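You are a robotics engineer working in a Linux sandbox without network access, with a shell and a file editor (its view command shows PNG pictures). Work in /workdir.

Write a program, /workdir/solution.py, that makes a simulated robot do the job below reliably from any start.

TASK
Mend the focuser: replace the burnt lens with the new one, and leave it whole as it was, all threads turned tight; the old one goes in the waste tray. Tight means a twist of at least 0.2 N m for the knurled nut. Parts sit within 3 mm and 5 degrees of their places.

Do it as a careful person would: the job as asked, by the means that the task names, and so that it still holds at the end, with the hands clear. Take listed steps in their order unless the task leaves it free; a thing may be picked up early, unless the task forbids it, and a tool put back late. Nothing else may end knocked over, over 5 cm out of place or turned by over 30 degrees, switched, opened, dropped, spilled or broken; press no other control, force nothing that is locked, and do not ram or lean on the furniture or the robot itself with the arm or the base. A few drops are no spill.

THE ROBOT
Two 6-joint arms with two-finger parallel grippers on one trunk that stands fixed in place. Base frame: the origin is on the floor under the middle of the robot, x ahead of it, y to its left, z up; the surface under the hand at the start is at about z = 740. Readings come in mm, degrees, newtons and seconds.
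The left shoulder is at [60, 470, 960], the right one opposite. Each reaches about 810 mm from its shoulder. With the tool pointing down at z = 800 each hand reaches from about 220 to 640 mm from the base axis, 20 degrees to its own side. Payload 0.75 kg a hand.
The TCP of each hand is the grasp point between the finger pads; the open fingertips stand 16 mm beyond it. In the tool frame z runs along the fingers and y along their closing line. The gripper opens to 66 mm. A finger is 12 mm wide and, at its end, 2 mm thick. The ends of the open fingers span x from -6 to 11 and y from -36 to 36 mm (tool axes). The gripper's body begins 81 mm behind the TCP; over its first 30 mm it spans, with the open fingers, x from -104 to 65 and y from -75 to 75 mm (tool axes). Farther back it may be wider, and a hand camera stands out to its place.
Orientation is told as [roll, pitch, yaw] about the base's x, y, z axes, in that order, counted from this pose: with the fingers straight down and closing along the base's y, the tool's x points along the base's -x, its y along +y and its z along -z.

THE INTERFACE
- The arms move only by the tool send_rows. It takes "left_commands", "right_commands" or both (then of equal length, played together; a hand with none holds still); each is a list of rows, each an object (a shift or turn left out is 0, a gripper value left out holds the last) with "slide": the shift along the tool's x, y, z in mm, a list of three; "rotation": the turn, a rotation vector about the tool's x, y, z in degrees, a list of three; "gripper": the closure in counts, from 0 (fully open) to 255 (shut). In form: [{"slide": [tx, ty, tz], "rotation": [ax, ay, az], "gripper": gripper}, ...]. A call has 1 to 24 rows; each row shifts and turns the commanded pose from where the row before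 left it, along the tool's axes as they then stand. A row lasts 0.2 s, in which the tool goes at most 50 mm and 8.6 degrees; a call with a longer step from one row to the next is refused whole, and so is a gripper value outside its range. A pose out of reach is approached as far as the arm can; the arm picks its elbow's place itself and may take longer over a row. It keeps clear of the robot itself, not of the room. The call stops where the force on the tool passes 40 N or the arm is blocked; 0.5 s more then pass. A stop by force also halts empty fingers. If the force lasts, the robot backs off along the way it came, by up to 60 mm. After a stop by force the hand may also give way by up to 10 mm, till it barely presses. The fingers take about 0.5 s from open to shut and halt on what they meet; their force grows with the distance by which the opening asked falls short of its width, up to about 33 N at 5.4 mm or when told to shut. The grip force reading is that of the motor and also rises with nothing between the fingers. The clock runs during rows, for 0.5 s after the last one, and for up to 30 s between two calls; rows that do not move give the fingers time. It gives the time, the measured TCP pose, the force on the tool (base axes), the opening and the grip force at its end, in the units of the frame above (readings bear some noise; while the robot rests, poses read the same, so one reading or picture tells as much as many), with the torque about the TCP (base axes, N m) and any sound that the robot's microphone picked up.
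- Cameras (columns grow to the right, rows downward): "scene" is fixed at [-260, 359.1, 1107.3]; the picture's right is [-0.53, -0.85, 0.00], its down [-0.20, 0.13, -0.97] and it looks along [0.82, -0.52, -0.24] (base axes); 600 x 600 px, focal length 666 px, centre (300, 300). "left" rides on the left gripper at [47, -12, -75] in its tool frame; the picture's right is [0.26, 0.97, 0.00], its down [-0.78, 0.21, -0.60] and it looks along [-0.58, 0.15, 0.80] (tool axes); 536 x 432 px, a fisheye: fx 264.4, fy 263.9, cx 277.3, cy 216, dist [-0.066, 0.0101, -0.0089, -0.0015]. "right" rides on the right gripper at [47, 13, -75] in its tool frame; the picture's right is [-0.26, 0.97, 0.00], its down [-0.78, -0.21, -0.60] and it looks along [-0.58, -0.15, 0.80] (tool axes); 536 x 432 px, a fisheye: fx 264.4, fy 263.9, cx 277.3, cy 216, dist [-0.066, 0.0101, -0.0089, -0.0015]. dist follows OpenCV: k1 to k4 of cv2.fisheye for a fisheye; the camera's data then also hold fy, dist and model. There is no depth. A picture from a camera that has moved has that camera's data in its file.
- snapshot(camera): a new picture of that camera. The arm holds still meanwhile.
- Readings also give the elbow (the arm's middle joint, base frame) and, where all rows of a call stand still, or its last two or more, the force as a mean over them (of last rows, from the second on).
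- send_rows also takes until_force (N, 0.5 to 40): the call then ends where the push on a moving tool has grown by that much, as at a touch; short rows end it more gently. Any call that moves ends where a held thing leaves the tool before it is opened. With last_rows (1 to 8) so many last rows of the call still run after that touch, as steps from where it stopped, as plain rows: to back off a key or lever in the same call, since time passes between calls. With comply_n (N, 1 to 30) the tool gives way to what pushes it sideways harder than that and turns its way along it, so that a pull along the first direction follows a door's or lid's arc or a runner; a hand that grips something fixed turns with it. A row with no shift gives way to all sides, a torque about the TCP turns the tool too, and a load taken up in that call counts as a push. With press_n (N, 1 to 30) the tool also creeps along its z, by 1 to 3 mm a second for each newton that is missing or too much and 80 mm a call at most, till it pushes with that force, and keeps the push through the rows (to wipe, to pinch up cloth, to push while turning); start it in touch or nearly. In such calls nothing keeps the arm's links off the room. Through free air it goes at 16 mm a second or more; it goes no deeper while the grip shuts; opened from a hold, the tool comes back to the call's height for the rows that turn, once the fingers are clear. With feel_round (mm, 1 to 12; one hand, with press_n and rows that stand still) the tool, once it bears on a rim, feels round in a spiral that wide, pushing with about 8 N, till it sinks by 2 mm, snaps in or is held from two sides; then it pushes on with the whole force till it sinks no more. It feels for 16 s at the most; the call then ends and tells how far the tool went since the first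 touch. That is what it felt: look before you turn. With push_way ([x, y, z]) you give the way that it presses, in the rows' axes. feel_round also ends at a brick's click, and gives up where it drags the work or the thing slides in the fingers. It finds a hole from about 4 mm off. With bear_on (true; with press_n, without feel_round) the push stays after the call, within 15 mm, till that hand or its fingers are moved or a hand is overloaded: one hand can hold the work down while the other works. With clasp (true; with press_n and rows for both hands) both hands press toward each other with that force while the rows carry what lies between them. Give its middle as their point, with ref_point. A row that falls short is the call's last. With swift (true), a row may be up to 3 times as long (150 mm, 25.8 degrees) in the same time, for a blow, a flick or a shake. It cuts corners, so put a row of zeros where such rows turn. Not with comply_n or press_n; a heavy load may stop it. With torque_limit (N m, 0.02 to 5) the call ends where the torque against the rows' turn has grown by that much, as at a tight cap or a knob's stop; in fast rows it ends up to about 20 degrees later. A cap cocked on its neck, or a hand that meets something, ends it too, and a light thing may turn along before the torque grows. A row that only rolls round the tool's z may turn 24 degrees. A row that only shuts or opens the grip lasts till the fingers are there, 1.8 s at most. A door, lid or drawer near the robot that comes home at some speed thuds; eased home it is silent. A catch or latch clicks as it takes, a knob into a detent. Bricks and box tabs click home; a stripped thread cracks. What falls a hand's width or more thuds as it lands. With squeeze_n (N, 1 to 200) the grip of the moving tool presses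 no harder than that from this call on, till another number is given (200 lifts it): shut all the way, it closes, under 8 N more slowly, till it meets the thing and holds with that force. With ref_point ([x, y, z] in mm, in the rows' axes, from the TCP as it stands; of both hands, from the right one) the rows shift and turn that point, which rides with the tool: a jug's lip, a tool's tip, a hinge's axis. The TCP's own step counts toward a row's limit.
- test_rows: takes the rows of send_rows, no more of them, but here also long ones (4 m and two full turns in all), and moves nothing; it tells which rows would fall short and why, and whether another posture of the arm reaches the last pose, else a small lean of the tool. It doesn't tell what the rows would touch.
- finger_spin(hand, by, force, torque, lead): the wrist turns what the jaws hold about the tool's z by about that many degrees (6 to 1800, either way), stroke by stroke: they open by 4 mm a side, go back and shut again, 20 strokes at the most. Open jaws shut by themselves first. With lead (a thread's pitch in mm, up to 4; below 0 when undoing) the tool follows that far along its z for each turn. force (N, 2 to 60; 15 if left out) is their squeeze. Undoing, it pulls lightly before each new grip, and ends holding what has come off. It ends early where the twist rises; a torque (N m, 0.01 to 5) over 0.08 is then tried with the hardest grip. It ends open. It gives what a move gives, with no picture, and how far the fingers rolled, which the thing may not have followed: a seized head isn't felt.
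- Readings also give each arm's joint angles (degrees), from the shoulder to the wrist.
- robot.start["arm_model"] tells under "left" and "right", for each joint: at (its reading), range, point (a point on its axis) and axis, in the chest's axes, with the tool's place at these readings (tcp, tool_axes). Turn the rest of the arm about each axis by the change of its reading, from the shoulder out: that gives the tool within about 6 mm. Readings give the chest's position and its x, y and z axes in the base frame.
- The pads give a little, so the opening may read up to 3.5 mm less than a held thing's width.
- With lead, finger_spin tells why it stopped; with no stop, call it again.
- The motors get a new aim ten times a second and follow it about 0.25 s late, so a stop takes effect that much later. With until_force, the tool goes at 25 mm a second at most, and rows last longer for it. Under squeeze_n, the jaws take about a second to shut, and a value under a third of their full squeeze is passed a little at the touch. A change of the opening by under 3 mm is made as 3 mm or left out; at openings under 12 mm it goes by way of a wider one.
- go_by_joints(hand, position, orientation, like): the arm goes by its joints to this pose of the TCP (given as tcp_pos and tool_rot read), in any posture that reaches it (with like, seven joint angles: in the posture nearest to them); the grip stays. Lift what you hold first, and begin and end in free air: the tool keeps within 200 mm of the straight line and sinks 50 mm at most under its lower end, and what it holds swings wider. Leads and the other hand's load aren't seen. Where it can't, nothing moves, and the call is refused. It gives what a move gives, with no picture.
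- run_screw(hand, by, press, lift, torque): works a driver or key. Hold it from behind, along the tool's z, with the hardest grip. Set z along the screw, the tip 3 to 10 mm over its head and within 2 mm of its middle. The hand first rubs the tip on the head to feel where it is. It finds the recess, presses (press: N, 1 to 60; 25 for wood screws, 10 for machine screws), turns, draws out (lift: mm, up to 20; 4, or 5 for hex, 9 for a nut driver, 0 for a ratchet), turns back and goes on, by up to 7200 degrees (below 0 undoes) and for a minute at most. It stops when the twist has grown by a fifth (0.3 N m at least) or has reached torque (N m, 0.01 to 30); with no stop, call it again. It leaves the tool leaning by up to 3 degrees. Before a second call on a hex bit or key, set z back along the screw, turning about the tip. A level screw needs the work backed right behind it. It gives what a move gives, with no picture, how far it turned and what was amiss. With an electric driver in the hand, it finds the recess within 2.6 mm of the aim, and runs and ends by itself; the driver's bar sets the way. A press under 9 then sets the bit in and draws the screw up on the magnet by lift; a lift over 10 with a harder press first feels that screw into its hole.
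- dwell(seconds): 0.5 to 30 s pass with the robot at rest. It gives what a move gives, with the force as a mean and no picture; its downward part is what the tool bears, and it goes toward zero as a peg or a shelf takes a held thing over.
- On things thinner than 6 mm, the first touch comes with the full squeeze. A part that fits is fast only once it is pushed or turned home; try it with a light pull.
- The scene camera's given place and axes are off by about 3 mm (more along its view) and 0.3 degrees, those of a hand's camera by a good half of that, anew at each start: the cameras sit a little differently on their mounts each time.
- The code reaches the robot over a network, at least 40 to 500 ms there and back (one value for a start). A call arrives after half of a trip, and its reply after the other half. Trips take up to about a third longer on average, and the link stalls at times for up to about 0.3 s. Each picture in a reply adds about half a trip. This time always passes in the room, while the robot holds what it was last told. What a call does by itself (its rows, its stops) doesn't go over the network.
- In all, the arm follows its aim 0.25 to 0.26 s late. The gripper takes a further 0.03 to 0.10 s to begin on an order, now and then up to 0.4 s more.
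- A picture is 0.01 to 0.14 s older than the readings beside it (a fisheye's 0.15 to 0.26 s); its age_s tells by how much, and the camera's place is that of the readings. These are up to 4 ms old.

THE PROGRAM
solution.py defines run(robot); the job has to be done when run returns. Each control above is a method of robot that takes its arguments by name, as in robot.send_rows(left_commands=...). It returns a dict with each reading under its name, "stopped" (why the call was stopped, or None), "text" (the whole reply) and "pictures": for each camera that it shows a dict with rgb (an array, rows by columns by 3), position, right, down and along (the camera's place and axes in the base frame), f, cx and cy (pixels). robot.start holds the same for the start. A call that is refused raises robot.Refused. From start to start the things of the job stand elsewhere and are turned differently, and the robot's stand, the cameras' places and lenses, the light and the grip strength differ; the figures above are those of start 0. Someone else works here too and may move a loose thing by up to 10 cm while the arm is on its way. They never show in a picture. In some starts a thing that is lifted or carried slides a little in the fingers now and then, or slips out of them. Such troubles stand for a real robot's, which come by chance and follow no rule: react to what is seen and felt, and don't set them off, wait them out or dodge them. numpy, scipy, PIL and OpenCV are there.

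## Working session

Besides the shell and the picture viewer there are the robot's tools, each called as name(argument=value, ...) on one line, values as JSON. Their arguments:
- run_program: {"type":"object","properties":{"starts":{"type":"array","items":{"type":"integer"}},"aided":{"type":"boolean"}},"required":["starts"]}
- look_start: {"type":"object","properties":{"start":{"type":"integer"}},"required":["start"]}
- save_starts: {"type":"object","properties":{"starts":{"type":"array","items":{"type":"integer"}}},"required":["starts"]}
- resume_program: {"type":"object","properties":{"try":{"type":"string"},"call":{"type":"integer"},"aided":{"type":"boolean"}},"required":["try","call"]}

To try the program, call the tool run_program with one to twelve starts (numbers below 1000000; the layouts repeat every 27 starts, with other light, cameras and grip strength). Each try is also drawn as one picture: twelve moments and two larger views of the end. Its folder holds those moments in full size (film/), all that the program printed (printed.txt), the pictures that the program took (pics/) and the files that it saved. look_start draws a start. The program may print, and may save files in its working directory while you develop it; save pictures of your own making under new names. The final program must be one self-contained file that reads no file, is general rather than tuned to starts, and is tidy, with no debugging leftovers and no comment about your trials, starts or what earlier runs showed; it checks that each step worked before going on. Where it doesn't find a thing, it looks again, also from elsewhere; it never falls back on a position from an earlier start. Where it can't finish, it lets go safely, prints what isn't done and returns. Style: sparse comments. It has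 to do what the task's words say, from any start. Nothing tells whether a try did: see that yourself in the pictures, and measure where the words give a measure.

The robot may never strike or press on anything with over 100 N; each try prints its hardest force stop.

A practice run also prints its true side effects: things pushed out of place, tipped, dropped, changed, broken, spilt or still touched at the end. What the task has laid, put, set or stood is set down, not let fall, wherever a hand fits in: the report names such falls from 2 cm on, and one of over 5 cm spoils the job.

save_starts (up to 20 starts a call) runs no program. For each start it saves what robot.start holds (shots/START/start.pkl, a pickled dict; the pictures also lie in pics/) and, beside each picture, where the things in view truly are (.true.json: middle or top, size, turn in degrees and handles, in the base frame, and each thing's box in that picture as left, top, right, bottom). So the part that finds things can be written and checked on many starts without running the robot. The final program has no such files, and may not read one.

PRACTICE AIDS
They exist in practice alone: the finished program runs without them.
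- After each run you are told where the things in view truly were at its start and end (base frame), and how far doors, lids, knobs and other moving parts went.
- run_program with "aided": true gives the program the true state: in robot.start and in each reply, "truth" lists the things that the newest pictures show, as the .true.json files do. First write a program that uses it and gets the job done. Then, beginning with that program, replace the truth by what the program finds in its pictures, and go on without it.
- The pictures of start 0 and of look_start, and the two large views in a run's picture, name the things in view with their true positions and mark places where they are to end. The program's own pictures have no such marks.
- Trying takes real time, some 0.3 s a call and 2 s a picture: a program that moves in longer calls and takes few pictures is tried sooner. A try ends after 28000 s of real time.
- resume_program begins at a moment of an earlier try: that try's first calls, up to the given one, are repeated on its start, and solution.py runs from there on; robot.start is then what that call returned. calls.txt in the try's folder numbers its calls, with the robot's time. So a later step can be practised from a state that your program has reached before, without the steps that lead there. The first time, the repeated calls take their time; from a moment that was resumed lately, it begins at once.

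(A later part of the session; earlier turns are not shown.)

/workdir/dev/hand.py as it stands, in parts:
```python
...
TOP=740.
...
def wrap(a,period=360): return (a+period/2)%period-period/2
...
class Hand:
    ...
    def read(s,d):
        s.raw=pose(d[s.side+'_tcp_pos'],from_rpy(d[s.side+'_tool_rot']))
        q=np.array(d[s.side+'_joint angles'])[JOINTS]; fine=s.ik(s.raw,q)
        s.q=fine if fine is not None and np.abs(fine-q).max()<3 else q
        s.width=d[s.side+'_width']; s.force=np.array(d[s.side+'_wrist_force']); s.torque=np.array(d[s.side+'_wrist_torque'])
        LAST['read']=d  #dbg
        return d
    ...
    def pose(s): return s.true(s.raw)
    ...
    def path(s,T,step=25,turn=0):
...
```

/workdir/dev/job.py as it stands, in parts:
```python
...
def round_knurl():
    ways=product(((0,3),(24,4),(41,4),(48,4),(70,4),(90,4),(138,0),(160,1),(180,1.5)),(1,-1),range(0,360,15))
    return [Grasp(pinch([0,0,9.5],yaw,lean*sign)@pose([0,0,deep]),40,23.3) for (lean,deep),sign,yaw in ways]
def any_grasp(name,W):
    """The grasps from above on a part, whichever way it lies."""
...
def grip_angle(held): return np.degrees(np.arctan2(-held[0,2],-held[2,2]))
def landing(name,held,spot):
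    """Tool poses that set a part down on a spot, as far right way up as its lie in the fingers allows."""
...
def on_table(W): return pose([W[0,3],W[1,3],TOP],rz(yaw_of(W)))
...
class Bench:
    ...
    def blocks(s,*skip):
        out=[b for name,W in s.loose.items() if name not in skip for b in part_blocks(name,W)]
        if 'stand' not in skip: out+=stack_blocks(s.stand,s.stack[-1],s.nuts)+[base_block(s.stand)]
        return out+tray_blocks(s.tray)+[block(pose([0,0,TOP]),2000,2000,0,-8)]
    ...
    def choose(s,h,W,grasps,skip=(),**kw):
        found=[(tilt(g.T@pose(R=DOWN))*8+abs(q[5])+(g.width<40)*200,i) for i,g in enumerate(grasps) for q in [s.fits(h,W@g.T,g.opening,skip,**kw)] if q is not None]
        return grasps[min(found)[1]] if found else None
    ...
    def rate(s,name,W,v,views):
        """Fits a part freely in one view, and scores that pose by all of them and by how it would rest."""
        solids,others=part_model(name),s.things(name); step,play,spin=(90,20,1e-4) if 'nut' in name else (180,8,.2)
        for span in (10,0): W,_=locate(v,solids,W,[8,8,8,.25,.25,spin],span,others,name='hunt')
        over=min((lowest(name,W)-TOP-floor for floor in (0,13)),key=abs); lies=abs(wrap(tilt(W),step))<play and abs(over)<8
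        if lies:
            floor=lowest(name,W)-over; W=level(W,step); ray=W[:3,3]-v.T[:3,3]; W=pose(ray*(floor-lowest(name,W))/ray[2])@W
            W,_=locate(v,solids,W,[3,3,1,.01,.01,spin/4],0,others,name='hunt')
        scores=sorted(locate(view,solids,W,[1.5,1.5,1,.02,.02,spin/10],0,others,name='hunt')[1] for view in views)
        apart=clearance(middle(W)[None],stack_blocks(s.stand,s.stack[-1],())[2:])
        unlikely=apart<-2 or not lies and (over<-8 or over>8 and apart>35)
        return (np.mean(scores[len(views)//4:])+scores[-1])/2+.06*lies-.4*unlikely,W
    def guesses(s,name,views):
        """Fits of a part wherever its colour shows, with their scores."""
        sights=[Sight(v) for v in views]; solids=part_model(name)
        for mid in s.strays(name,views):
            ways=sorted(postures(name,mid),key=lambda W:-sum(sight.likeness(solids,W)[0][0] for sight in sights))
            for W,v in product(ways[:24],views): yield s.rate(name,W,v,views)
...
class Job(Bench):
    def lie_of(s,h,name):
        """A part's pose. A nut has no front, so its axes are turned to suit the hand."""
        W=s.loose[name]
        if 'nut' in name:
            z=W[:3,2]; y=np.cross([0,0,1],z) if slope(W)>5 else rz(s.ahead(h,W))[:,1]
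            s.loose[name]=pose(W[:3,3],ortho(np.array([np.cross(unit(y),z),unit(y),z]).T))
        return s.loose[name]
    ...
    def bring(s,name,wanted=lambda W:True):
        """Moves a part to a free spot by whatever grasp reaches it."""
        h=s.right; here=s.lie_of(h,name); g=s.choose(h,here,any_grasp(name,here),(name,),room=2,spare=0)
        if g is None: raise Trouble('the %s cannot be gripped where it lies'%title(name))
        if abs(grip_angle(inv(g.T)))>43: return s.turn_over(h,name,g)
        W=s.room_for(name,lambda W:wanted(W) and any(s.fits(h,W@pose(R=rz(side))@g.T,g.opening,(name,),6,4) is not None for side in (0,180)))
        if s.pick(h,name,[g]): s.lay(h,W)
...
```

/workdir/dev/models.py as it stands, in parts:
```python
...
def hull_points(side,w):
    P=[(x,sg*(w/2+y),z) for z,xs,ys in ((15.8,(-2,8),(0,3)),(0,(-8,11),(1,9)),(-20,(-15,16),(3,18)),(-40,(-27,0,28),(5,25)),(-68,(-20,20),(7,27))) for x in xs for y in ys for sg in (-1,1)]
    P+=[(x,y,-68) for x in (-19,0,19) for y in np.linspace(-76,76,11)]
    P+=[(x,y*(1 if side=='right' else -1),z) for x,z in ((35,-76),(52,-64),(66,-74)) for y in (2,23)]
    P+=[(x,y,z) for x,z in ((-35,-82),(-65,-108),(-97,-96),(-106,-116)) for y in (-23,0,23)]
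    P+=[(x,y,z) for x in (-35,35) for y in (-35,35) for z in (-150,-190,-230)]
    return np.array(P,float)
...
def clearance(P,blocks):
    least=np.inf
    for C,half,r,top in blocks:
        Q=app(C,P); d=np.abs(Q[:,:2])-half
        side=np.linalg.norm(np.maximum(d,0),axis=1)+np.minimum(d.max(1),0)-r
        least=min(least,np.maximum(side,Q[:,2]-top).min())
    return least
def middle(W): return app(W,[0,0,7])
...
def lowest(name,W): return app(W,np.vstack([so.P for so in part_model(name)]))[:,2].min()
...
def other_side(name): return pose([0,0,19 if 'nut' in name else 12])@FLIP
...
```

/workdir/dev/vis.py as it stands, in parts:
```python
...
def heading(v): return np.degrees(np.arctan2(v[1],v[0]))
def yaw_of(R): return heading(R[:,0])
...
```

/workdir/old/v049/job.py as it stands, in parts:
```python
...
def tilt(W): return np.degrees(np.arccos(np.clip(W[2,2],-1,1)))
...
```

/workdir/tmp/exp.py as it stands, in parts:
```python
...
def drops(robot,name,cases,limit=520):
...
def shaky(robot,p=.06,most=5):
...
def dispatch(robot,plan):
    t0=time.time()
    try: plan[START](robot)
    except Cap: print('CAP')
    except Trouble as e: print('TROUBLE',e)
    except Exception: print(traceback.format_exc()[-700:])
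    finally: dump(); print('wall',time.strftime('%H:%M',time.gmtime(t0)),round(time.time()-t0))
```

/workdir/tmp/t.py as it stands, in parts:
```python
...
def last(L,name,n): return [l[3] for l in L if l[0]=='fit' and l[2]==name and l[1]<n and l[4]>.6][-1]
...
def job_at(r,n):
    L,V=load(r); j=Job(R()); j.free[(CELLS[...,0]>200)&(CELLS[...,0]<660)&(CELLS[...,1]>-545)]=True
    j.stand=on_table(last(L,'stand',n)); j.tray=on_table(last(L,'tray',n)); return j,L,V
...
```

```bash
cd /workdir; python3 - <<'E'
p='dev/job.py'; s=open(p).read()
s=s.replace("""        h=s.right; here=s.lie_of(h,name); g=s.choose(h,here,any_grasp(name,here),(name,),room=2,spare=0)
""","""        h=s.right; here=s.lie_of(h,name); hull=hull_points(h.side,60)
        def lands(g): return abs(grip_angle(inv(g.T)))<=43 or app(landing(name,inv(g.T),np.eye(4))[0],hull)[:,2].min()>0
        g=s.choose(h,here,list(filter(lands,any_grasp(name,here))),(name,),room=2,spare=0)
""")
open(p,'w').write(s)
E
cd tmp; cat > t3.py <<'E'
from t2 import *
for name,gs in (('lens',any_grasp('lens',pose([0,0,0])@FLIP)),('nut',round_knurl())):
    print(name,sorted({(round(grip_angle(inv(g.T))),round(app(landing(name,inv(g.T),np.eye(4))[0],hull_points('right',60))[:,2].min())) for g in gs if abs(grip_angle(inv(g.T)))>43 and abs(g.T[2,1])<.01}))
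j,L,V=job_at('051_start10',27); j.loose={'lens':last(L,'lens',27),'nut 1':pose([370,-190,740])}; del j.nuts[1]
def test(j,name,vs,truth):
    t=time.time(); found=sorted(j.guesses(name,vs[:3]),key=lambda f:-f[0])[:5]
    show=lambda found:print('   ',' | '.join('%.2f %d,%d,%d t%d h%d'%(f,*middle(W),tilt(W),heading(W[:3,2]) if 'nut' in name else yaw_of(W)) for f,W in found[:5]),round(time.time()-t,1))
    print(name,truth); show(found)
    show(sorted((j.rate(name,W@side,v,vs) for _,W in found for side in (np.eye(4),other_side(name)) for v in vs),key=lambda f:-f[0]))
test(j,'nut 1',[V[n] for n in (26,27,28,29)],'368,-189,752 t90 h34')
j,L,V=job_at('051_start12',27); j.loose={'lens':last(L,'lens',27),'nut 1':pose([418,-183,740])}; del j.nuts[-1 if app(inv(j.stand),[418,-183,0])[0]>0 else 1]
test(j,'nut 1',[V[n] for n in (26,27,28,29)],'326,-168,767 t125')
j,L,V=job_at('051_start22',34); j.loose={'lens':last(L,'lens',27),'nut 1':pose([412,-116,740])}; del j.nuts[1]
test(j,'nut 1',[V[n] for n in (33,34,35,36)],'399,-117,763 t167')
j,L,V=job_at('051_start23',15); j.loose={'lens':pose([391,-249,740])}
for k in (15,19,23): test(j,'lens',[V[n] for n in range(k,k+4)],'389,-254,756 y99 t18')
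j,L,V=job_at('050_start23',31); j.loose={'lens':pose([391,-249,740])}; test(j,'lens',[V[n] for n in (31,32,33,35)],'396,-247,757 y106 t25')
E
python3 t3.py
```

```text
lens [(-180, 4), (-165, 4), (-160, 3), (-152, 3), (-142, -45), (-142, -2), (-142, 44), (-138, 0), (138, 29), (142, -15), (142, 74), (152, 3), (160, 3), (165, 4)]
nut [(-180, 3), (-160, 2), (-138, 9), (-90, 6), (-70, 6), (-48, 4), (48, 4), (70, 6), (90, 6), (138, 9), (160, 2), (180, 3)]
nut 1 368,-189,752 t90 h34
    0.67 378,-192,765 t90 h39 | 0.66 385,-187,755 t57 h-142 | 0.61 376,-190,765 t89 h38 | 0.58 379,-194,765 t89 h33 | 0.58 385,-188,755 t58 h-159 14.1
    0.70 376,-190,765 t89 h38 | 0.69 378,-192,765 t90 h39 | 0.68 378,-192,765 t90 h39 | 0.67 376,-190,765 t89 h39 | 0.67 376,-190,765 t89 h31 20.3
nut 1 326,-168,767 t125
    0.71 331,-173,765 t90 h115 | 0.70 328,-174,765 t90 h48 | 0.69 330,-174,765 t90 h99 | 0.67 326,-171,765 t89 h9 | 0.66 331,-175,765 t89 h94 24.4
    0.75 328,-174,765 t90 h51 | 0.74 328,-174,765 t90 h54 | 0.71 332,-175,765 t89 h90 | 0.68 326,-173,765 t90 h54 | 0.67 332,-174,765 t90 h98 32.1
nut 1 399,-117,763 t167
    1.05 398,-120,760 t0 h-133 | 1.05 398,-120,760 t0 h-99 | 1.05 398,-120,760 t0 h-152 | 1.05 398,-119,759 t0 h-111 | 1.04 398,-120,760 t0 h175 25.3
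    1.05 398,-120,759 t0 h-115 | 1.05 398,-120,760 t0 h-163 | 1.05 399,-120,760 t0 h-148 | 1.05 398,-120,759 t0 h-114 | 1.05 398,-120,760 t0 h-162 32.9
lens 389,-254,756 y99 t18
    0.47 387,-249,762 t179 h95 | 0.46 393,-251,753 t39 h97 | 0.43 388,-248,766 t149 h97 | 0.43 388,-251,762 t153 h99 | 0.42 388,-251,754 t15 h96 36.1
    0.66 389,-250,754 t17 h98 | 0.66 389,-250,754 t17 h98 | 0.66 389,-250,754 t17 h98 | 0.61 389,-251,753 t24 h97 | 0.58 387,-250,759 t22 h99 42.5
lens 389,-254,756 y99 t18
    0.80 388,-250,758 t23 h98 | 0.79 388,-251,758 t21 h98 | 0.79 388,-251,759 t21 h98 | 0.73 389,-251,761 t156 h98 | 0.69 389,-250,758 t158 h99 33.9
    0.81 389,-250,755 t22 h98 | 0.81 389,-250,755 t22 h98 | 0.81 389,-250,755 t22 h98 | 0.81 388,-251,757 t20 h98 | 0.81 388,-251,757 t20 h98 40.4
lens 389,-254,756 y99 t18
    0.54 389,-250,755 t25 h98 | 0.48 388,-249,759 t156 h98 | 0.46 388,-249,760 t153 h98 | 0.45 388,-250,761 t154 h99 | 0.42 388,-250,755 t20 h98 35.5
    0.49 389,-252,767 t22 h99 | 0.48 388,-249,760 t153 h98 | 0.48 388,-249,759 t154 h98 | 0.48 388,-249,757 t156 h98 | 0.47 388,-250,761 t154 h99 42.1
lens 396,-247,757 y106 t25
    0.56 394,-243,762 t27 h106 | 0.53 394,-243,764 t151 h106 | 0.44 385,-243,746 t0 h104 | 0.44 430,-242,792 t50 h144 | 0.42 441,-235,798 t3 h104 34.9
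    0.72 395,-244,756 t25 h105 | 0.72 395,-244,756 t25 h105 | 0.72 395,-244,756 t25 h105 | 0.70 394,-244,760 t27 h105 | 0.70 394,-244,760 t27 h105 43.3
```

```bash
cd /workdir; python3 - <<'E'
p='dev/job.py'; s=open(p).read()
s=s.replace("""        over=min((lowest(name,W)-TOP-floor for floor in (0,13)),key=abs); lies=abs(wrap(tilt(W),step))<play and abs(over)<8
""","""        floors=(0,13) if clearance(on_table(W)[None,:3,3],s.blocks(name)[:-1])<10 else (0,)
        over=min((lowest(name,W)-TOP-floor for floor in floors),key=abs); lies=abs(wrap(tilt(W),step))<play and abs(over)<9
""")
s=s.replace("not lies and (over<-8 or over>8 and apart>35)","not lies and (over<-9 or over>9 and apart>35)")
open(p,'w').write(s)
E
cd tmp; sed -i '/051_start12/,$d' t3.py; python3 t3.py | tail -3; cd ..
cat > solution.py <<'E'
import sys;sys.path[:0]=['/workdir/dev','/workdir/tmp']
from exp import *
D=lambda name,cases,limit=900:(lambda r:drops(r,name,cases,limit))
plan={n:job.run for n in (5,21,25,0)}
plan.update({20:D('lens',[(20,-40,150,90),(95,20,150),(0,-20,150,20),(0,70,150),(70,)]),
 22:D('nut 1',[(0,25,150),(0,61,150),(8,3,150),(60,5,150)]),
 10:D('nut 1',[(42,),(70,20),(86,0,150),(0,-26,150)]),
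 12:D('nut 1',[(70,10),(0,-62,150),(-6,-3,150),(20,22,150)])})
plan.update({n:(lambda r:shaky(r,.1,3)) for n in (26,13,8,19)})
def run(robot): dispatch(robot,plan)
E
python3 -c "
import sys;sys.path[:0]=['dev','tmp'];import exp"
```

```text
nut 1 368,-189,752 t90 h34
    0.67 381,-191,752 t89 h33 | 0.66 385,-187,755 t57 h-142 | 0.63 381,-191,752 t90 h39 | 0.61 379,-192,752 t89 h81 | 0.60 382,-194,752 t89 h81 13.8
    0.66 381,-190,752 t89 h34 | 0.65 381,-191,752 t90 h36 | 0.65 385,-187,753 t58 h-146 | 0.64 381,-191,752 t90 h39 | 0.64 378,-189,752 t89 h39 20.7
```

run_program(starts=[5,21,25,0,20,22,10,12,26,13,8,19], aided=true)

```text
start 5: the program ran to its end; ended at 2500 s after 1299 calls; force stops 0; side effects: none; picture: runs/052_start5/film.png
truly, at the start (base frame, mm): service stand middle [545.0, -122.0, 801.0], turned -77.0 degrees; collimator middle [544.0, -123.0, 770.0], turned -77.0 degrees; spacer block middle [545.0, -123.0, 789.0], turned -77.0 degrees; lens middle [519.0, -185.0, 756.0], turned -114.0 degrees; cover glass middle [546.0, -121.0, 824.0], turned -77.0 degrees; nozzle plate middle [547.0, -120.0, 848.0], turned -77.0 degrees; knurled nut middle [536.0, -76.0, 850.0], turned -77.0 degrees; knurled nut middle [558.0, -165.0, 852.0], turned -77.0 degrees; burnt lens middle [545.0, -122.0, 808.0], turned -77.0 degrees; waste tray top [560.0, 330.0, 744.0], turned -90.0 degrees; cylinder barrel middle [295.0, 390.0, 765.0], turned -81.0 degrees; waste tray middle [560.0, 330.0, 755.0], turned -90.0 degrees
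truly, at the end (base frame, mm): service stand middle [543.0, -128.0, 797.0], turned -78.0 degrees; collimator middle [543.0, -128.0, 766.0], turned -78.0 degrees; spacer block middle [543.0, -128.0, 785.0], turned -78.0 degrees; lens middle [543.0, -128.0, 804.0], turned -78.0 degrees; cover glass middle [543.0, -128.0, 820.0], turned -78.0 degrees; nozzle plate middle [544.0, -128.0, 843.0], turned -78.0 degrees; knurled nut middle [533.0, -83.0, 847.0], turned -74.0 degrees; knurled nut middle [553.0, -173.0, 847.0], turned -70.0 degrees; burnt lens middle [555.0, 336.0, 752.0], turned -88.0 degrees; waste tray top [560.0, 330.0, 744.0], turned -90.0 degrees; cylinder barrel middle [295.0, 390.0, 765.0], turned -81.0 degrees; waste tray middle [560.0, 330.0, 755.0], turned -90.0 degrees
0 [-70  32] -15 3.0 [S 500,-172 y-77 t3 L 57,-35 z8 y-35 t8] 155.6
1 [-76  26] -15 1.9 [S 488,-180 y-77 t2 L 67,-35 z7 y-27 t7] 385.6
2 [-82  28] -15 2.4 [S 437,-180 y-76 t2 L 70,-35 z7 y-26 t7] 507.1
3 [-88  28] -15 2.3 [S 432,-155 y-78 t2 L 81,-37 z7 y-21 t7] 740.2
4 [-87  37] -15 2.1 [S 437,-152 y-79 t2 L 86,-38 z7 y-20 t7] 828.4
5 [-98  54] -15 1.5 [S 429,-152 y-79 t1 L 97,-55 z6 y-26 t6] 1049.8
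6 [-104   55] -15 1.3 [S 426,-194 y-78 t1 L 102,-58 z6 y-18 t6] 1161.8
7 [-104   36] -15 5.8 [S 405,-212 y-83 t6 L 103,-41 z0 y-1 t0] 1360.9
8 [-98 115] 30 0.7 [S 479,-205 y-82 t0 L 99,-117 z0 y-2 t0] 1415.1
The focuser is mended.
wall 01:59 10371

start 21: the program ran to its end; ended at 1889 s after 1027 calls; force stops 0; side effects: none; picture: runs/052_start21/film.png
truly, at the start (base frame, mm): service stand middle [535.0, -231.0, 800.0], turned -74.0 degrees; collimator middle [533.0, -231.0, 769.0], turned -74.0 degrees; spacer block middle [534.0, -231.0, 788.0], turned -74.0 degrees; lens middle [495.0, -298.0, 754.0], turned -104.0 degrees; cover glass middle [536.0, -230.0, 823.0], turned -74.0 degrees; nozzle plate middle [538.0, -230.0, 846.0], turned -74.0 degrees; knurled nut middle [525.0, -186.0, 850.0], turned -74.0 degrees; knurled nut middle [551.0, -274.0, 850.0], turned -74.0 degrees; burnt lens middle [535.0, -230.0, 807.0], turned -74.0 degrees; waste tray top [505.0, -17.0, 744.0], turned 167.0 degrees; waste tray middle [505.0, -17.0, 755.0], turned 167.0 degrees; cylinder barrel middle [295.0, 240.0, 765.0], turned -81.0 degrees; leaflet middle [770.0, -58.0, 873.0], turned -93.0 degrees
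truly, at the end (base frame, mm): service stand middle [532.0, -229.0, 797.0], turned -74.0 degrees; collimator middle [533.0, -229.0, 766.0], turned -74.0 degrees; spacer block middle [533.0, -229.0, 785.0], turned -74.0 degrees; lens middle [532.0, -229.0, 804.0], turned -74.0 degrees; cover glass middle [533.0, -230.0, 820.0], turned -74.0 degrees; nozzle plate middle [533.0, -229.0, 843.0], turned -74.0 degrees; knurled nut middle [520.0, -185.0, 847.0], turned -69.0 degrees; knurled nut middle [545.0, -274.0, 847.0], turned -78.0 degrees; burnt lens middle [506.0, -15.0, 752.0], turned -13.0 degrees; waste tray top [505.0, -17.0, 744.0], turned 167.0 degrees; cylinder barrel middle [295.0, 240.0, 765.0], turned -81.0 degrees
0 [-66  58] -15 2.9 [S 473,-250 y-73 t3 L 59,-55 z6 y-29 t6] 126.6
1 [-72  64] -15 2.2 [S 450,-262 y-74 t2 L 71,-63 z6 y-35 t6] 326.6
2 [-76  65] -15 1.9 [S 475,-248 y-75 t2 L 74,-67 z6 y-37 t6] 425.5
3 [-88  66] -15 1.8 [S 451,-250 y-76 t2 L 87,-67 z6 y-35 t6] 617.2
4 [-97  62] -15 1.2 [S 476,-254 y-76 t2 L 95,-62 z6 y-26 t6] 686.0
5 [-103   39] -15 5.5 [S 455,-268 y-79 t6 L 102,-40 z0 y-1 t0] 879.2
6 [-101  108] 23 0.4 [S 529,-255 y-79 t0 L 103,-108 z0 y-3 t0] 929.2
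The focuser is mended.
wall 02:00 7106

start 25: the program ran to its end; ended at 1164 s after 555 calls; force stops 0; side effects: none; picture: runs/052_start25/film.png
truly, at the start (base frame, mm): service stand middle [408.0, -119.0, 799.0], turned -63.0 degrees; collimator middle [409.0, -118.0, 768.0], turned -63.0 degrees; spacer block middle [408.0, -119.0, 787.0], turned -63.0 degrees; lens middle [470.0, -163.0, 753.0], turned -74.0 degrees; cover glass middle [407.0, -119.0, 822.0], turned -63.0 degrees; nozzle plate middle [406.0, -120.0, 846.0], turned -63.0 degrees; knurled nut middle [385.0, -79.0, 849.0], turned -63.0 degrees; knurled nut middle [427.0, -161.0, 849.0], turned -63.0 degrees; burnt lens middle [407.0, -119.0, 806.0], turned -63.0 degrees; waste tray top [458.0, 160.0, 744.0], turned -59.0 degrees; waste tray middle [458.0, 160.0, 755.0], turned -59.0 degrees; cylinder barrel middle [245.0, 390.0, 765.0], turned -81.0 degrees
truly, at the end (base frame, mm): service stand middle [401.0, -135.0, 797.0], turned -60.0 degrees; collimator middle [401.0, -135.0, 766.0], turned -60.0 degrees; spacer block middle [401.0, -135.0, 785.0], turned -60.0 degrees; lens middle [539.0, -222.0, 748.0], turned -164.0 degrees; cover glass middle [454.0, -297.0, 748.0], turned 173.0 degrees; nozzle plate middle [327.0, -238.0, 755.0], turned -51.0 degrees; knurled nut middle [267.0, -178.0, 747.0], turned -178.0 degrees; knurled nut middle [281.0, -133.0, 747.0], turned -166.0 degrees; burnt lens middle [296.0, -11.0, 748.0], turned -148.0 degrees; waste tray top [458.0, 160.0, 744.0], turned -59.0 degrees; cylinder barrel middle [245.0, 390.0, 765.0], turned -81.0 degrees; waste tray middle [458.0, 160.0, 755.0], turned -59.0 degrees
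0 [-80 -44] -15 1.4 [S 393,-130 y-62 t2 L 75,38 z5 y-5 t6] 124.9
1 [-92 -41] -15 1.1 [S 413,-113 y-61 t2 L 92,41 z5 y-6 t6] 325.2
2 [-96 -40] -15 0.6 [S 387,-141 y-60 t2 L 94,39 z5 y-8 t6] 397.8
3 [-101  -64] -15 1.4 [S 399,-129 y-59 t0 L 103,64 z9 y64 t16] 594.4
4 [-146  -76] 33 1.5 [S 401,-135 y-60 t0 L 144,76 z0 y76 t0] 699.8
Setback: a place is out of reach
Setback: a place is out of reach
Setback: a place is out of reach
Setback: a place is out of reach
Not done: the burnt lens is not in the waste tray; the new lens is not on the posts; the cover glass is not on the posts; the nozzle plate is not on the posts; the nuts are not both tight
wall 01:59 4669

start 0: the program ran to its end; ended at 768 s after 323 calls; force stops 0; side effects: none; picture: runs/052_start0/film.png
truly, at the start (base frame, mm): service stand middle [530.0, -252.0, 805.0], turned -89.0 degrees; collimator middle [528.0, -254.0, 774.0], turned -89.0 degrees; spacer block middle [529.0, -253.0, 793.0], turned -89.0 degrees; lens middle [492.0, -330.0, 752.0], turned -43.0 degrees; cover glass middle [531.0, -250.0, 828.0], turned -89.0 degrees; nozzle plate middle [532.0, -248.0, 852.0], turned -89.0 degrees; knurled nut middle [531.0, -202.0, 851.0], turned -89.0 degrees; knurled nut middle [533.0, -293.0, 859.0], turned -89.0 degrees; burnt lens middle [530.0, -251.0, 812.0], turned -89.0 degrees; waste tray top [397.0, 6.0, 744.0], turned 107.0 degrees; waste tray middle [397.0, 6.0, 755.0], turned 107.0 degrees; cylinder barrel middle [245.0, 290.0, 765.0], turned -81.0 degrees
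truly, at the end (base frame, mm): service stand middle [533.0, -252.0, 805.0], turned -89.0 degrees; collimator middle [531.0, -255.0, 775.0], turned -89.0 degrees; spacer block middle [532.0, -253.0, 793.0], turned -89.0 degrees; lens middle [495.0, -330.0, 752.0], turned -43.0 degrees; cover glass middle [534.0, -251.0, 828.0], turned -89.0 degrees; nozzle plate middle [534.0, -249.0, 852.0], turned -89.0 degrees; knurled nut middle [534.0, -202.0, 851.0], turned -89.0 degrees; knurled nut middle [536.0, -294.0, 859.0], turned -89.0 degrees; burnt lens middle [533.0, -252.0, 812.0], turned -89.0 degrees; waste tray top [397.0, 6.0, 744.0], turned 107.0 degrees; cylinder barrel middle [245.0, 290.0, 765.0], turned -81.0 degrees
0 [-76  36] -15 5.6 [S 589,-211 y-92 t5 L 73,-35 z4 y47 t10] 122.0
1 [-74  34] -15 5.2 [S 575,-225 y-91 t5 L 73,-36 z4 y46 t10] 343.4
2 [-74  34] -15 5.0 [S 580,-212 y-93 t5 L 73,-36 z4 y47 t10] 410.6
3 [-74  34] -15 5.2 [S 546,-206 y-93 t5 L 72,-36 z4 y47 t10] 634.6
4 [-74  36] -15 5.0 [S 588,-222 y-94 t5 L 72,-36 z4 y47 t10] 714.8
Setback: the new lens is wedged in the base of the stand and does not come free
Not done: the burnt lens is not taken out; the burnt lens is not in the waste tray; the new lens is not on the posts
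wall 02:00 3834

start 20: the program ran to its end; ended at 1010 s after 500 calls; force stops 0; side effects: none; picture: runs/052_start20/film.png
truly, at the start (base frame, mm): service stand middle [403.0, -197.0, 797.0], turned -30.0 degrees; collimator middle [403.0, -197.0, 766.0], turned -30.0 degrees; spacer block middle [403.0, -197.0, 785.0], turned -30.0 degrees; lens middle [606.0, -332.0, 748.0], turned -74.0 degrees; cover glass middle [403.0, -197.0, 820.0], turned -30.0 degrees; nozzle plate middle [403.0, -197.0, 843.0], turned -30.0 degrees; knurled nut middle [363.0, -174.0, 847.0], turned -30.0 degrees; knurled nut middle [443.0, -220.0, 847.0], turned -30.0 degrees; burnt lens middle [403.0, -197.0, 804.0], turned -30.0 degrees; waste tray top [510.0, 180.0, 744.0], turned -90.0 degrees; cylinder barrel middle [245.0, 240.0, 765.0], turned -81.0 degrees; waste tray middle [510.0, 180.0, 755.0], turned -90.0 degrees
truly, at the end (base frame, mm): service stand middle [403.0, -197.0, 797.0], turned -30.0 degrees; collimator middle [403.0, -197.0, 766.0], turned -30.0 degrees; spacer block middle [403.0, -197.0, 785.0], turned -30.0 degrees; lens middle [302.0, -245.0, 752.0], turned 108.0 degrees; cover glass middle [403.0, -197.0, 820.0], turned -30.0 degrees; nozzle plate middle [403.0, -197.0, 843.0], turned -30.0 degrees; knurled nut middle [363.0, -174.0, 847.0], turned -30.0 degrees; knurled nut middle [443.0, -220.0, 847.0], turned -30.0 degrees; burnt lens middle [403.0, -197.0, 804.0], turned -30.0 degrees; waste tray top [510.0, 180.0, 744.0], turned -90.0 degrees; cylinder barrel middle [245.0, 240.0, 765.0], turned -81.0 degrees; waste tray middle [510.0, 180.0, 755.0], turned -90.0 degrees
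over 20,-40,90 fell 483,-184,761 y81 t0 -> now 344,-331,748 y-4 t0 thinks [ 345 -330  747] 0 187 s
over 95,20,0 fell 302,-245,752 y108 t165 -> now 302,-245,752 y108 t165 thinks [ 303 -254  747] 0 60 s
case (0, -20, 150, 20) not staged: the new lens could not be picked up
case (0, 70, 150) not staged: the new lens could not be picked up
case (70,) not staged: the new lens could not be picked up
wall 01:59 992

start 22: the program ran to its end; ended at 381 s after 213 calls; force stops 0; side effects: none; picture: runs/052_start22/film.png
truly, at the start (base frame, mm): service stand middle [450.0, -100.0, 797.0], turned -90.0 degrees; collimator middle [450.0, -99.0, 766.0], turned -90.0 degrees; spacer block middle [450.0, -99.0, 785.0], turned -90.0 degrees; lens middle [512.0, -298.0, 748.0], turned -62.0 degrees; cover glass middle [450.0, -99.0, 820.0], turned -90.0 degrees; nozzle plate middle [450.0, -99.0, 843.0], turned -90.0 degrees; knurled nut middle [450.0, -54.0, 847.0], turned -90.0 degrees; knurled nut middle [450.0, -146.0, 847.0], turned -90.0 degrees; burnt lens middle [450.0, -99.0, 804.0], turned -90.0 degrees; waste tray top [510.0, 280.0, 744.0], turned -90.0 degrees; cylinder barrel middle [245.0, 340.0, 765.0], turned -81.0 degrees; waste tray middle [510.0, 280.0, 755.0], turned -90.0 degrees
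truly, at the end (base frame, mm): service stand middle [438.0, -116.0, 797.0], turned -88.0 degrees; collimator middle [438.0, -115.0, 766.0], turned -88.0 degrees; spacer block middle [438.0, -115.0, 785.0], turned -88.0 degrees; lens middle [512.0, -298.0, 748.0], turned -62.0 degrees; cover glass middle [438.0, -116.0, 820.0], turned -88.0 degrees; nozzle plate middle [438.0, -116.0, 843.0], turned -88.0 degrees; knurled nut middle [398.0, -121.0, 760.0], turned 57.0 degrees; knurled nut middle [439.0, -162.0, 847.0], turned -88.0 degrees; burnt lens middle [438.0, -116.0, 804.0], turned -88.0 degrees; waste tray top [510.0, 280.0, 744.0], turned -90.0 degrees; cylinder barrel middle [245.0, 340.0, 765.0], turned -81.0 degrees; waste tray middle [510.0, 280.0, 755.0], turned -90.0 degrees
over 0,25,0 fell 398,-121,760 y57 t180 439,-162,847 y-88 t0 -> TROUBLE the knurled nut cannot be gripped where it lies; TROUBLE the knurled nut cannot be gripped where it lies; TROUBLE the knurled nut cannot be gripped where it lies; CAP
wall 02:00 532

start 10: the program ran to its end; ended at 283 s after 180 calls; force stops 0; side effects: lh nut0 is still touched; picture: runs/052_start10/film.png
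truly, at the start (base frame, mm): service stand middle [486.0, -269.0, 797.0], turned -153.0 degrees; collimator middle [486.0, -268.0, 766.0], turned -153.0 degrees; spacer block middle [486.0, -268.0, 785.0], turned -153.0 degrees; lens middle [376.0, -443.0, 748.0], turned 44.0 degrees; cover glass middle [486.0, -269.0, 820.0], turned -153.0 degrees; nozzle plate middle [486.0, -269.0, 843.0], turned -153.0 degrees; knurled nut middle [527.0, -248.0, 847.0], turned -153.0 degrees; knurled nut middle [445.0, -290.0, 847.0], turned -153.0 degrees; burnt lens middle [486.0, -268.0, 804.0], turned -153.0 degrees; waste tray top [510.0, 130.0, 744.0], turned -90.0 degrees; cylinder barrel middle [245.0, 190.0, 765.0], turned -81.0 degrees; waste tray middle [510.0, 130.0, 755.0], turned -90.0 degrees; leaflet middle [707.0, -231.0, 873.0], turned -92.0 degrees
truly, at the end (base frame, mm): service stand middle [486.0, -268.0, 797.0], turned -153.0 degrees; collimator middle [486.0, -268.0, 766.0], turned -153.0 degrees; spacer block middle [486.0, -268.0, 785.0], turned -153.0 degrees; lens middle [376.0, -443.0, 748.0], turned 44.0 degrees; cover glass middle [486.0, -268.0, 820.0], turned -153.0 degrees; nozzle plate middle [486.0, -268.0, 843.0], turned -153.0 degrees; knurled nut middle [351.0, -200.0, 778.0], turned -178.0 degrees; knurled nut middle [445.0, -289.0, 847.0], turned -153.0 degrees; burnt lens middle [486.0, -268.0, 804.0], turned -153.0 degrees; leaflet middle [707.0, -231.0, 873.0], turned -92.0 degrees; cylinder barrel middle [245.0, 190.0, 765.0], turned -81.0 degrees; waste tray middle [510.0, 130.0, 755.0], turned -90.0 degrees
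spill 42 fell 349,-200,747 y-178 t0 445,-289,847 y-153 t0 -> now 349,-200,747 y-178 t0 445,-289,847 y-153 t0 thinks [ 360 -199  747] 0 32 s
se over)(j,name,*c)
         ~~~~~~~~~~~~~~~~~~~~~~~~~~~~~^^^^^^^^^^^
  File "/workdir/tmp/exp.py", line 28, in over
    h=j.right; j.fetch(name,by_knurl() if 'nut' in name else by_flats())
               ~~~~~~~^^^^^^^^^^^^^^^^^^^^^^^^^^^^^^^^^^^^^^^^^^^^^^^^^^
  File "/workdir/dev/job.py", line 386, in fetch
    if wished and s.pick(s.right,name,wished) or s.pick(s.right,name,grasps): return
                                                 ~~~~~~^^^^^^^^^^^^^^^^^^^^^
  File "/workdir/dev/job.py", line 336, in pick
    W=s.lie_of(h,name); g=s.choose(h,W,grasps,(name,),room=2,spare=0)
  File "/workdir/dev/job.py", line 327, in lie_of
    W=s.loose[name]
      ~~~~~~~^^^^^^
KeyError: 'nut 1'

wall 02:00 369

start 12: the program ran to its end; ended at 229 s after 119 calls; force stops 0; side effects: lh nut0 is still touched; picture: runs/052_start12/film.png
truly, at the start (base frame, mm): service stand middle [377.0, -162.0, 797.0], turned -27.0 degrees; collimator middle [377.0, -162.0, 766.0], turned -27.0 degrees; spacer block middle [377.0, -162.0, 785.0], turned -27.0 degrees; lens middle [597.0, -252.0, 748.0], turned -70.0 degrees; cover glass middle [377.0, -162.0, 820.0], turned -27.0 degrees; nozzle plate middle [377.0, -162.0, 843.0], turned -27.0 degrees; knurled nut middle [336.0, -141.0, 847.0], turned -27.0 degrees; knurled nut middle [418.0, -183.0, 847.0], turned -27.0 degrees; burnt lens middle [377.0, -162.0, 804.0], turned -27.0 degrees; waste tray top [564.0, 84.0, 744.0], turned 154.0 degrees; waste tray middle [564.0, 84.0, 755.0], turned 154.0 degrees; cylinder barrel middle [295.0, 290.0, 765.0],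 turned -81.0 degrees
truly, at the end (base frame, mm): service stand middle [377.0, -162.0, 797.0], turned -27.0 degrees; collimator middle [377.0, -162.0, 766.0], turned -27.0 degrees; spacer block middle [377.0, -162.0, 785.0], turned -27.0 degrees; lens middle [597.0, -252.0, 748.0], turned -70.0 degrees; cover glass middle [377.0, -162.0, 820.0], turned -27.0 degrees; nozzle plate middle [377.0, -162.0, 843.0], turned -27.0 degrees; knurled nut middle [373.0, -283.0, 776.0], turned -178.0 degrees; knurled nut middle [418.0, -183.0, 847.0], turned -27.0 degrees; burnt lens middle [377.0, -162.0, 804.0], turned -27.0 degrees; waste tray top [564.0, 84.0, 744.0], turned 154.0 degrees; cylinder barrel middle [295.0, 290.0, 765.0], turned -81.0 degrees; waste tray middle [564.0, 84.0, 755.0], turned 154.0 degrees
se over)(j,name,*c)
         ~~~~~~~~~~~~~~~~~~~~~~~~~~~~~^^^^^^^^^^^
  File "/workdir/tmp/exp.py", line 28, in over
    h=j.right; j.fetch(name,by_knurl() if 'nut' in name else by_flats())
               ~~~~~~~^^^^^^^^^^^^^^^^^^^^^^^^^^^^^^^^^^^^^^^^^^^^^^^^^^
  File "/workdir/dev/job.py", line 386, in fetch
    if wished and s.pick(s.right,name,wished) or s.pick(s.right,name,grasps): return
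                                                 ~~~~~~^^^^^^^^^^^^^^^^^^^^^
  File "/workdir/dev/job.py", line 336, in pick
    W=s.lie_of(h,name); g=s.choose(h,W,grasps,(name,),room=2,spare=0)
  File "/workdir/dev/job.py", line 327, in lie_of
    W=s.loose[name]
      ~~~~~~~^^^^^^
KeyError: 'nut 1'

wall 02:00 302

start 26: the program ran to its end; ended at 1082 s after 766 calls; force stops 0; side effects: lh burnt was dropped, not set down; picture: runs/052_start26/film.png
truly, at the start (base frame, mm): service stand middle [373.0, -84.0, 797.0], turned -15.0 degrees; collimator middle [373.0, -84.0, 766.0], turned -15.0 degrees; spacer block middle [373.0, -84.0, 785.0], turned -15.0 degrees; lens middle [499.0, -144.0, 748.0], turned -56.0 degrees; cover glass middle [373.0, -84.0, 820.0], turned -15.0 degrees; nozzle plate middle [373.0, -84.0, 843.0], turned -15.0 degrees; knurled nut middle [329.0, -72.0, 847.0], turned -15.0 degrees; knurled nut middle [418.0, -96.0, 847.0], turned -15.0 degrees; burnt lens middle [373.0, -84.0, 804.0], turned -15.0 degrees; waste tray top [492.0, 181.0, 744.0], turned 40.0 degrees; waste tray middle [492.0, 181.0, 755.0], turned 40.0 degrees; cylinder barrel middle [245.0, 390.0, 765.0], turned -81.0 degrees; leaflet middle [754.0, 158.0, 873.0], turned -89.0 degrees
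truly, at the end (base frame, mm): service stand middle [374.0, -86.0, 797.0], turned -15.0 degrees; collimator middle [374.0, -86.0, 766.0], turned -15.0 degrees; spacer block middle [374.0, -86.0, 785.0], turned -15.0 degrees; lens middle [374.0, -85.0, 804.0], turned -15.0 degrees; cover glass middle [374.0, -86.0, 820.0], turned -16.0 degrees; nozzle plate middle [374.0, -85.0, 843.0], turned -15.0 degrees; knurled nut middle [330.0, -74.0, 847.0], turned -10.0 degrees; knurled nut middle [419.0, -98.0, 847.0], turned -13.0 degrees; burnt lens middle [478.0, 154.0, 752.0], turned 6.0 degrees; waste tray top [494.0, 180.0, 744.0], turned 40.0 degrees; cylinder barrel middle [245.0, 390.0, 765.0], turned -81.0 degrees; waste tray middle [494.0, 180.0, 755.0], turned 40.0 degrees
let slip nut -1 at [-27 119  31] 215
Setback: the knurled nut slipped out of the fingers
  fell 300,-150,847 y-14 t0 342,-287,747 y-153 t0
  reclaimed 255
let slip burnt at [ -33 -336  167] 1032
Setback: the burnt lens slipped out of the fingers
  fell 478,154,752 y6 t0
  reclaimed 1040
The focuser is mended.
wall 02:00 1583

start 13: the program ran to its end; ended at 929 s after 597 calls; force stops 0; side effects: none; picture: runs/052_start13/film.png
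truly, at the start (base frame, mm): service stand middle [505.0, -114.0, 797.0], turned -111.0 degrees; collimator middle [505.0, -113.0, 766.0], turned -111.0 degrees; spacer block middle [505.0, -113.0, 785.0], turned -111.0 degrees; lens middle [391.0, -155.0, 748.0], turned -79.0 degrees; cover glass middle [505.0, -113.0, 820.0], turned -111.0 degrees; nozzle plate middle [505.0, -113.0, 843.0], turned -111.0 degrees; knurled nut middle [522.0, -71.0, 847.0], turned -111.0 degrees; knurled nut middle [489.0, -157.0, 847.0], turned -111.0 degrees; burnt lens middle [505.0, -113.0, 804.0], turned -111.0 degrees; waste tray top [455.0, 162.0, 744.0], turned -80.0 degrees; waste tray middle [455.0, 162.0, 755.0], turned -80.0 degrees; cylinder barrel middle [245.0, 390.0, 765.0], turned -81.0 degrees
truly, at the end (base frame, mm): service stand middle [496.0, -210.0, 797.0], turned -108.0 degrees; collimator middle [496.0, -210.0, 766.0], turned -108.0 degrees; spacer block middle [496.0, -210.0, 785.0], turned -108.0 degrees; lens middle [451.0, -422.0, 748.0], turned 156.0 degrees; cover glass middle [361.0, -333.0, 748.0], turned -66.0 degrees; nozzle plate middle [560.0, -295.0, 755.0], turned -103.0 degrees; knurled nut middle [493.0, -369.0, 747.0], turned 92.0 degrees; knurled nut middle [435.0, -333.0, 747.0], turned 116.0 degrees; burnt lens middle [496.0, -210.0, 804.0], turned -108.0 degrees; waste tray top [455.0, 162.0, 744.0], turned -80.0 degrees; cylinder barrel middle [245.0, 390.0, 765.0], turned -81.0 degrees; waste tray middle [455.0, 162.0, 755.0], turned -80.0 degrees
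let slip nut 1 at [-146  -47   64] 373
Setback: the knurled nut slipped out of the fingers
  fell 493,-369,747 y92 t0 435,-333,747 y116 t0
  reclaimed 413
let slip white at [ -72 -118  166] 440
Setback: the nozzle plate slipped out of the fingers
  fell 560,-295,755 y-103 t0
  reclaimed 490
let slip burnt at [  4  -3 106] 555
Setback: the burnt lens slipped out of the fingers
  fell 496,-210,804 y-108 t0
Setback: the burnt lens cannot be found
  fell 496,-210,804 y-108 t0
  reclaimed 617
Setback: the new lens does not slide down to its seat
Setback: the new lens does not slide down to its seat
Not done: the burnt lens is not in the waste tray; the new lens is not on the posts; the cover glass is not on the posts; the nozzle plate is not on the posts; the nuts are not both tight; the stand is not back in its place
wall 02:00 1482

start 8: the program ran to its end; ended at 715 s after 544 calls; force stops 0; side effects: none; picture: runs/052_start8/film.png
truly, at the start (base frame, mm): service stand middle [465.0, 53.0, 797.0], turned -66.0 degrees; collimator middle [465.0, 53.0, 766.0], turned -66.0 degrees; spacer block middle [465.0, 53.0, 785.0], turned -66.0 degrees; lens middle [649.0, -141.0, 748.0], turned -68.0 degrees; cover glass middle [464.0, 53.0, 820.0], turned -66.0 degrees; nozzle plate middle [464.0, 53.0, 843.0], turned -66.0 degrees; knurled nut middle [446.0, 95.0, 847.0], turned -66.0 degrees; knurled nut middle [483.0, 11.0, 847.0], turned -66.0 degrees; burnt lens middle [465.0, 53.0, 804.0], turned -66.0 degrees; waste tray top [510.0, 280.0, 744.0], turned -90.0 degrees; cylinder barrel middle [245.0, 340.0, 765.0], turned -81.0 degrees; waste tray middle [510.0, 280.0, 755.0], turned -90.0 degrees
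truly, at the end (base frame, mm): service stand middle [448.0, -103.0, 797.0], turned -66.0 degrees; collimator middle [448.0, -103.0, 766.0], turned -66.0 degrees; spacer block middle [449.0, -103.0, 785.0], turned -65.0 degrees; lens middle [448.0, -103.0, 804.0], turned -66.0 degrees; cover glass middle [569.0, -240.0, 748.0], turned -96.0 degrees; nozzle plate middle [434.0, -331.0, 755.0], turned 170.0 degrees; knurled nut middle [315.0, -18.0, 747.0], turned 179.0 degrees; knurled nut middle [345.0, -257.0, 747.0], turned 162.0 degrees; burnt lens middle [328.0, -136.0, 748.0], turned -70.0 degrees; waste tray top [510.0, 280.0, 744.0], turned -90.0 degrees; cylinder barrel middle [245.0, 340.0, 765.0], turned -81.0 degrees; waste tray middle [510.0, 280.0, 755.0], turned -90.0 degrees
let slip lens at [ -1   1 108] 593
Setback: the new lens slipped out of the fingers
  fell 448,-103,804 y-66 t0
Setback: the new lens cannot be found
  fell 448,-103,804 y-66 t0
Setback: the new lens cannot be found
  fell 448,-103,804 y-66 t0
Setback: the new lens cannot be found
  fell 448,-103,804 y-66 t0
Setback: the new lens cannot be found
Not done: the burnt lens is not in the waste tray; the new lens is not on the posts; the cover glass is not on the posts; the nozzle plate is not on the posts; the nuts are not both tight; the stand is not back in its place
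wall 01:59 934

start 19: the program ran to its end; ended at 964 s after 554 calls; force stops 0; side effects: none; picture: runs/052_start19/film.png
truly, at the start (base frame, mm): service stand middle [461.0, -69.0, 797.0], turned -69.0 degrees; collimator middle [461.0, -68.0, 766.0], turned -69.0 degrees; spacer block middle [461.0, -68.0, 785.0], turned -69.0 degrees; lens middle [673.0, -340.0, 748.0], turned -69.0 degrees; cover glass middle [461.0, -68.0, 820.0], turned -69.0 degrees; nozzle plate middle [461.0, -68.0, 843.0], turned -69.0 degrees; knurled nut middle [444.0, -26.0, 847.0], turned -69.0 degrees; knurled nut middle [477.0, -111.0, 847.0], turned -69.0 degrees; burnt lens middle [461.0, -68.0, 804.0], turned -69.0 degrees; waste tray top [510.0, 180.0, 744.0], turned -90.0 degrees; cylinder barrel middle [245.0, 240.0, 765.0], turned -81.0 degrees; waste tray middle [510.0, 180.0, 755.0], turned -90.0 degrees
truly, at the end (base frame, mm): service stand middle [454.0, -128.0, 797.0], turned -68.0 degrees; collimator middle [454.0, -128.0, 766.0], turned -68.0 degrees; spacer block middle [454.0, -128.0, 785.0], turned -68.0 degrees; lens middle [488.0, -243.0, 748.0], turned -136.0 degrees; cover glass middle [526.0, -333.0, 748.0], turned -133.0 degrees; nozzle plate middle [327.0, -20.0, 755.0], turned -149.0 degrees; knurled nut middle [360.0, -275.0, 747.0], turned 160.0 degrees; knurled nut middle [300.0, -268.0, 747.0], turned 88.0 degrees; burnt lens middle [327.0, -152.0, 748.0], turned -74.0 degrees; waste tray top [510.0, 180.0, 744.0], turned -90.0 degrees; cylinder barrel middle [245.0, 240.0, 765.0], turned -81.0 degrees; waste tray middle [510.0, 180.0, 755.0], turned -90.0 degrees
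let slip nut -1 at [-82  86 171] 286
Setback: the knurled nut slipped out of the fingers
  fell 437,-85,847 y-68 t0 300,-268,747 y88 t0
  reclaimed 320
Setback: the nozzle plate slipped out of the fingers
  fell 394,-78,768 y-108 t0
Setback: the nozzle plate cannot be gripped where it lies
  fell 384,-96,768 y-110 t0
Setback: the nozzle plate cannot be gripped where it lies
  fell 378,-61,768 y-92 t13
  reclaimed 802
Setback: the burnt lens slipped out of the fingers
  fell 327,-152,748 y-74 t0
  reclaimed 918
let slip lens at [-56  14 169] 954
Setback: the new lens slipped out of the fingers
Not done: the burnt lens is not in the waste tray; the new lens is not on the posts; the cover glass is not on the posts; the nozzle plate is not on the posts; the nuts are not both tight; the stand is not back in its place
wall 02:00 1291
```

```bash
cd /workdir; grep -vE "see hunt|lower" runs/052_start25/notes.txt | grep -B12 -A12 -m1 TROUBLE | cut -c1-170; for s in 13 8 19; do echo "== $s"; grep -E "^[0-9/]+ (hunt|hunted|TROUBLE|missed|landed)" runs/052_start$s/notes.txt | grep -vE "hunt [a-z]+( -?1)? $" | cut -c1-175 | tail -${N:-19}; done
```

```text
470/61 spot burnt [300. -15.] 32 seen 1.0 taken 0.0
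474/62     see stand 0.9 [ 404.38 -137.76  739.6 ] 120.4 tilt [ 0.09 -0.  ] moved [ 0.63 -0.45 -0.13]
476/63     see stand 0.87 [ 403.49 -137.34  739.8 ] 120.9 tilt [ 0.13 -0.1 ] moved [-0.89  0.43  0.19]
484/63   lift [-0.2  0.4 13.6] [ 0.3  0.  -4.6]
485/63   lift [-0.2  0.  28.5] [-0.4 -0.5 -5.1]
486/63   lift [-0.3 -0.4 42.1] [-0.2  0.2 -3.5]
487/63   lift [ 0.1  0.4 57. ] [-0.1  0.  -5.9]
488/63   lift [-0.3  0.3 71. ] [-1.2 -0.3 -4.3]
492/64     see held 0.93 [300.33 -14.83 784.22] 32.4 tilt [-0.1  -0.03] moved [ 0.3  -0.69 -0.19]
497/64 put burnt [-0.39 -0.27  0.57] [-1.6 -3.3  3.8]
504/65     see stand 0.89 [ 404.23 -137.76  739.44] 120.4 tilt [0.12 0.1 ] moved [ 0.74 -0.42 -0.36]
506/66     see stand 0.92 [ 404.1  -137.34  739.84] 120.6 tilt [0.16 0.08] moved [-0.12  0.42  0.41]
508/66 TROUBLE a place is out of reach
513/67     see stand 0.88 [ 404.3  -138.07  739.74] 120.3 tilt [0.16 0.12] moved [ 0.2  -0.74 -0.11]
515/68     see stand 0.91 [ 404.05 -137.4   739.71] 120.7 tilt [0.11 0.05] moved [-0.25  0.67 -0.03]
517/68 TROUBLE a place is out of reach
522/69     see stand 0.88 [ 404.4  -137.93  739.77] 120.4 tilt [0.15 0.09] moved [ 0.35 -0.53  0.07]
524/70     see stand 0.88 [ 404.06 -137.58  739.81] 120.6 tilt [0.19 0.01] moved [-0.34  0.36  0.04]
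526/70 TROUBLE a place is out of reach
531/71     see stand 0.89 [ 404.47 -137.83  739.31] 120.4 tilt [0.09 0.12] moved [ 0.41 -0.25 -0.5 ]
533/72     see stand 0.91 [ 404.15 -137.56  739.71] 120.5 tilt [0.09 0.1 ] moved [-0.32  0.27  0.4 ]
535/72 TROUBLE a place is out of reach
== 13
262/39 TROUBLE the knurled nut slipped out of the fingers
274/43 hunt nut 1 1.05 492,-370,746 t0 | 1.04 492,-369,746 t0 | 1.04 493,-369,746 t0 | 0.94 492,-369,755 t21 | 0.93 490,-371,757 t21
276/44 hunted nut 1 1.06 [ 492.78 -369.65  746.98] 0 0 [([493.0, -369.0, 747.0], 92.0, 0), ([435.0, -333.0, 747.0], 116.0, 0)]
294/47 TROUBLE the nozzle plate slipped out of the fingers
305/51 hunt white 1.06 559,-294,747 t0 | 1.06 559,-294,747 t0 | 1.06 559,-294,747 t0 | 1.06 559,-294,747 t0 | 1.06 559,-294,747 t0
307/52 hunted white 1.06 [ 559.93 -293.77  747.27] 0 77 [([560.0, -295.0, 755.0], -103.0, 0)]
356/59 TROUBLE the burnt lens slipped out of the fingers
378/68 TROUBLE the burnt lens cannot be found
389/72 hunt burnt 0.80 387,-131,747 t0 | 0.72 384,-132,747 t0 | 0.71 387,-132,755 t15 | 0.67 388,-135,762 t179 | 0.66 386,-133,757 t160
391/73 hunted burnt 0.8 [ 387.43 -132.04  747.05] 0 117 [([496.0, -210.0, 804.0], -108.0, 0)]
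476/80 TROUBLE the new lens does not slide down to its seat
578/88 TROUBLE the new lens does not slide down to its seat
== 8
453/65 TROUBLE the new lens slipped out of the fingers
475/74 TROUBLE the new lens cannot be found
496/83 TROUBLE the new lens cannot be found
517/92 TROUBLE the new lens cannot be found
538/101 TROUBLE the new lens cannot be found
== 19
337/54 TROUBLE the nozzle plate slipped out of the fingers
348/58 hunt white 1.03 388,-70,760 t0 | 1.03 388,-70,760 t0 | 1.03 388,-70,760 t0 | 1.03 388,-70,760 t0 | 1.03 388,-70,760 t0
350/59 hunted white 1.05 [387.86 -69.44 760.12] 0 72 [([394.0, -78.0, 768.0], -108.0, 0)]
363/62 missed white [0.22 1.03 0.88] 0.0
365/62 TROUBLE the nozzle plate cannot be gripped where it lies
377/66 hunt white 1.06 379,-89,760 t0 | 1.06 379,-89,760 t0 | 1.06 379,-88,760 t0 | 1.06 379,-89,760 t0 | 1.06 379,-88,760 t0
379/67 hunted white 1.06 [379.56 -89.15 760.14] 0 69 [([384.0, -96.0, 768.0], -110.0, 0)]
392/70 missed white [1.02 0.74 0.97] 22.1
405/72 missed white [0.32 2.72 2.32] 0.0
407/72 TROUBLE the nozzle plate cannot be gripped where it lies
419/76 hunt white 0.95 373,-56,765 t12 | 0.95 373,-57,766 t12 | 0.95 373,-57,766 t12 | 0.95 373,-56,764 t12 | 0.94 373,-56,765 t12
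421/77 hunted white 0.95 [375.08 -55.48 757.82] 165 87 [([378.0, -61.0, 768.0], -92.0, 13)]
446/81 landed [-1.97 -2.75  6.49] [-0.5 -1.2  0.9] -152 [([328.0, -21.0, 768.0], -147.0, 6)]
456/84 hunt white 1.04 319,-11,747 t0 | 1.04 319,-11,747 t0 | 1.04 319,-11,747 t0 | 1.04 319,-11,747 t0 | 1.04 319,-11,747 t0
458/85 hunted white 1.06 [319.88 -11.78 747.09] 0 31 [([327.0, -20.0, 755.0], -149.0, 0)]
512/92 TROUBLE the burnt lens slipped out of the fingers
524/96 hunt burnt 1.04 321,-144,748 t179 | 1.04 321,-145,748 t179 | 1.04 321,-145,748 t179 | 1.03 322,-145,748 t179 | 1.03 321,-144,748 t179
526/97 hunted burnt 1.05 [ 323.2  -144.49  746.62] 0 105 [([327.0, -152.0, 748.0], -74.0, 0)]
548/102 TROUBLE the new lens slipped out of the fingers
```

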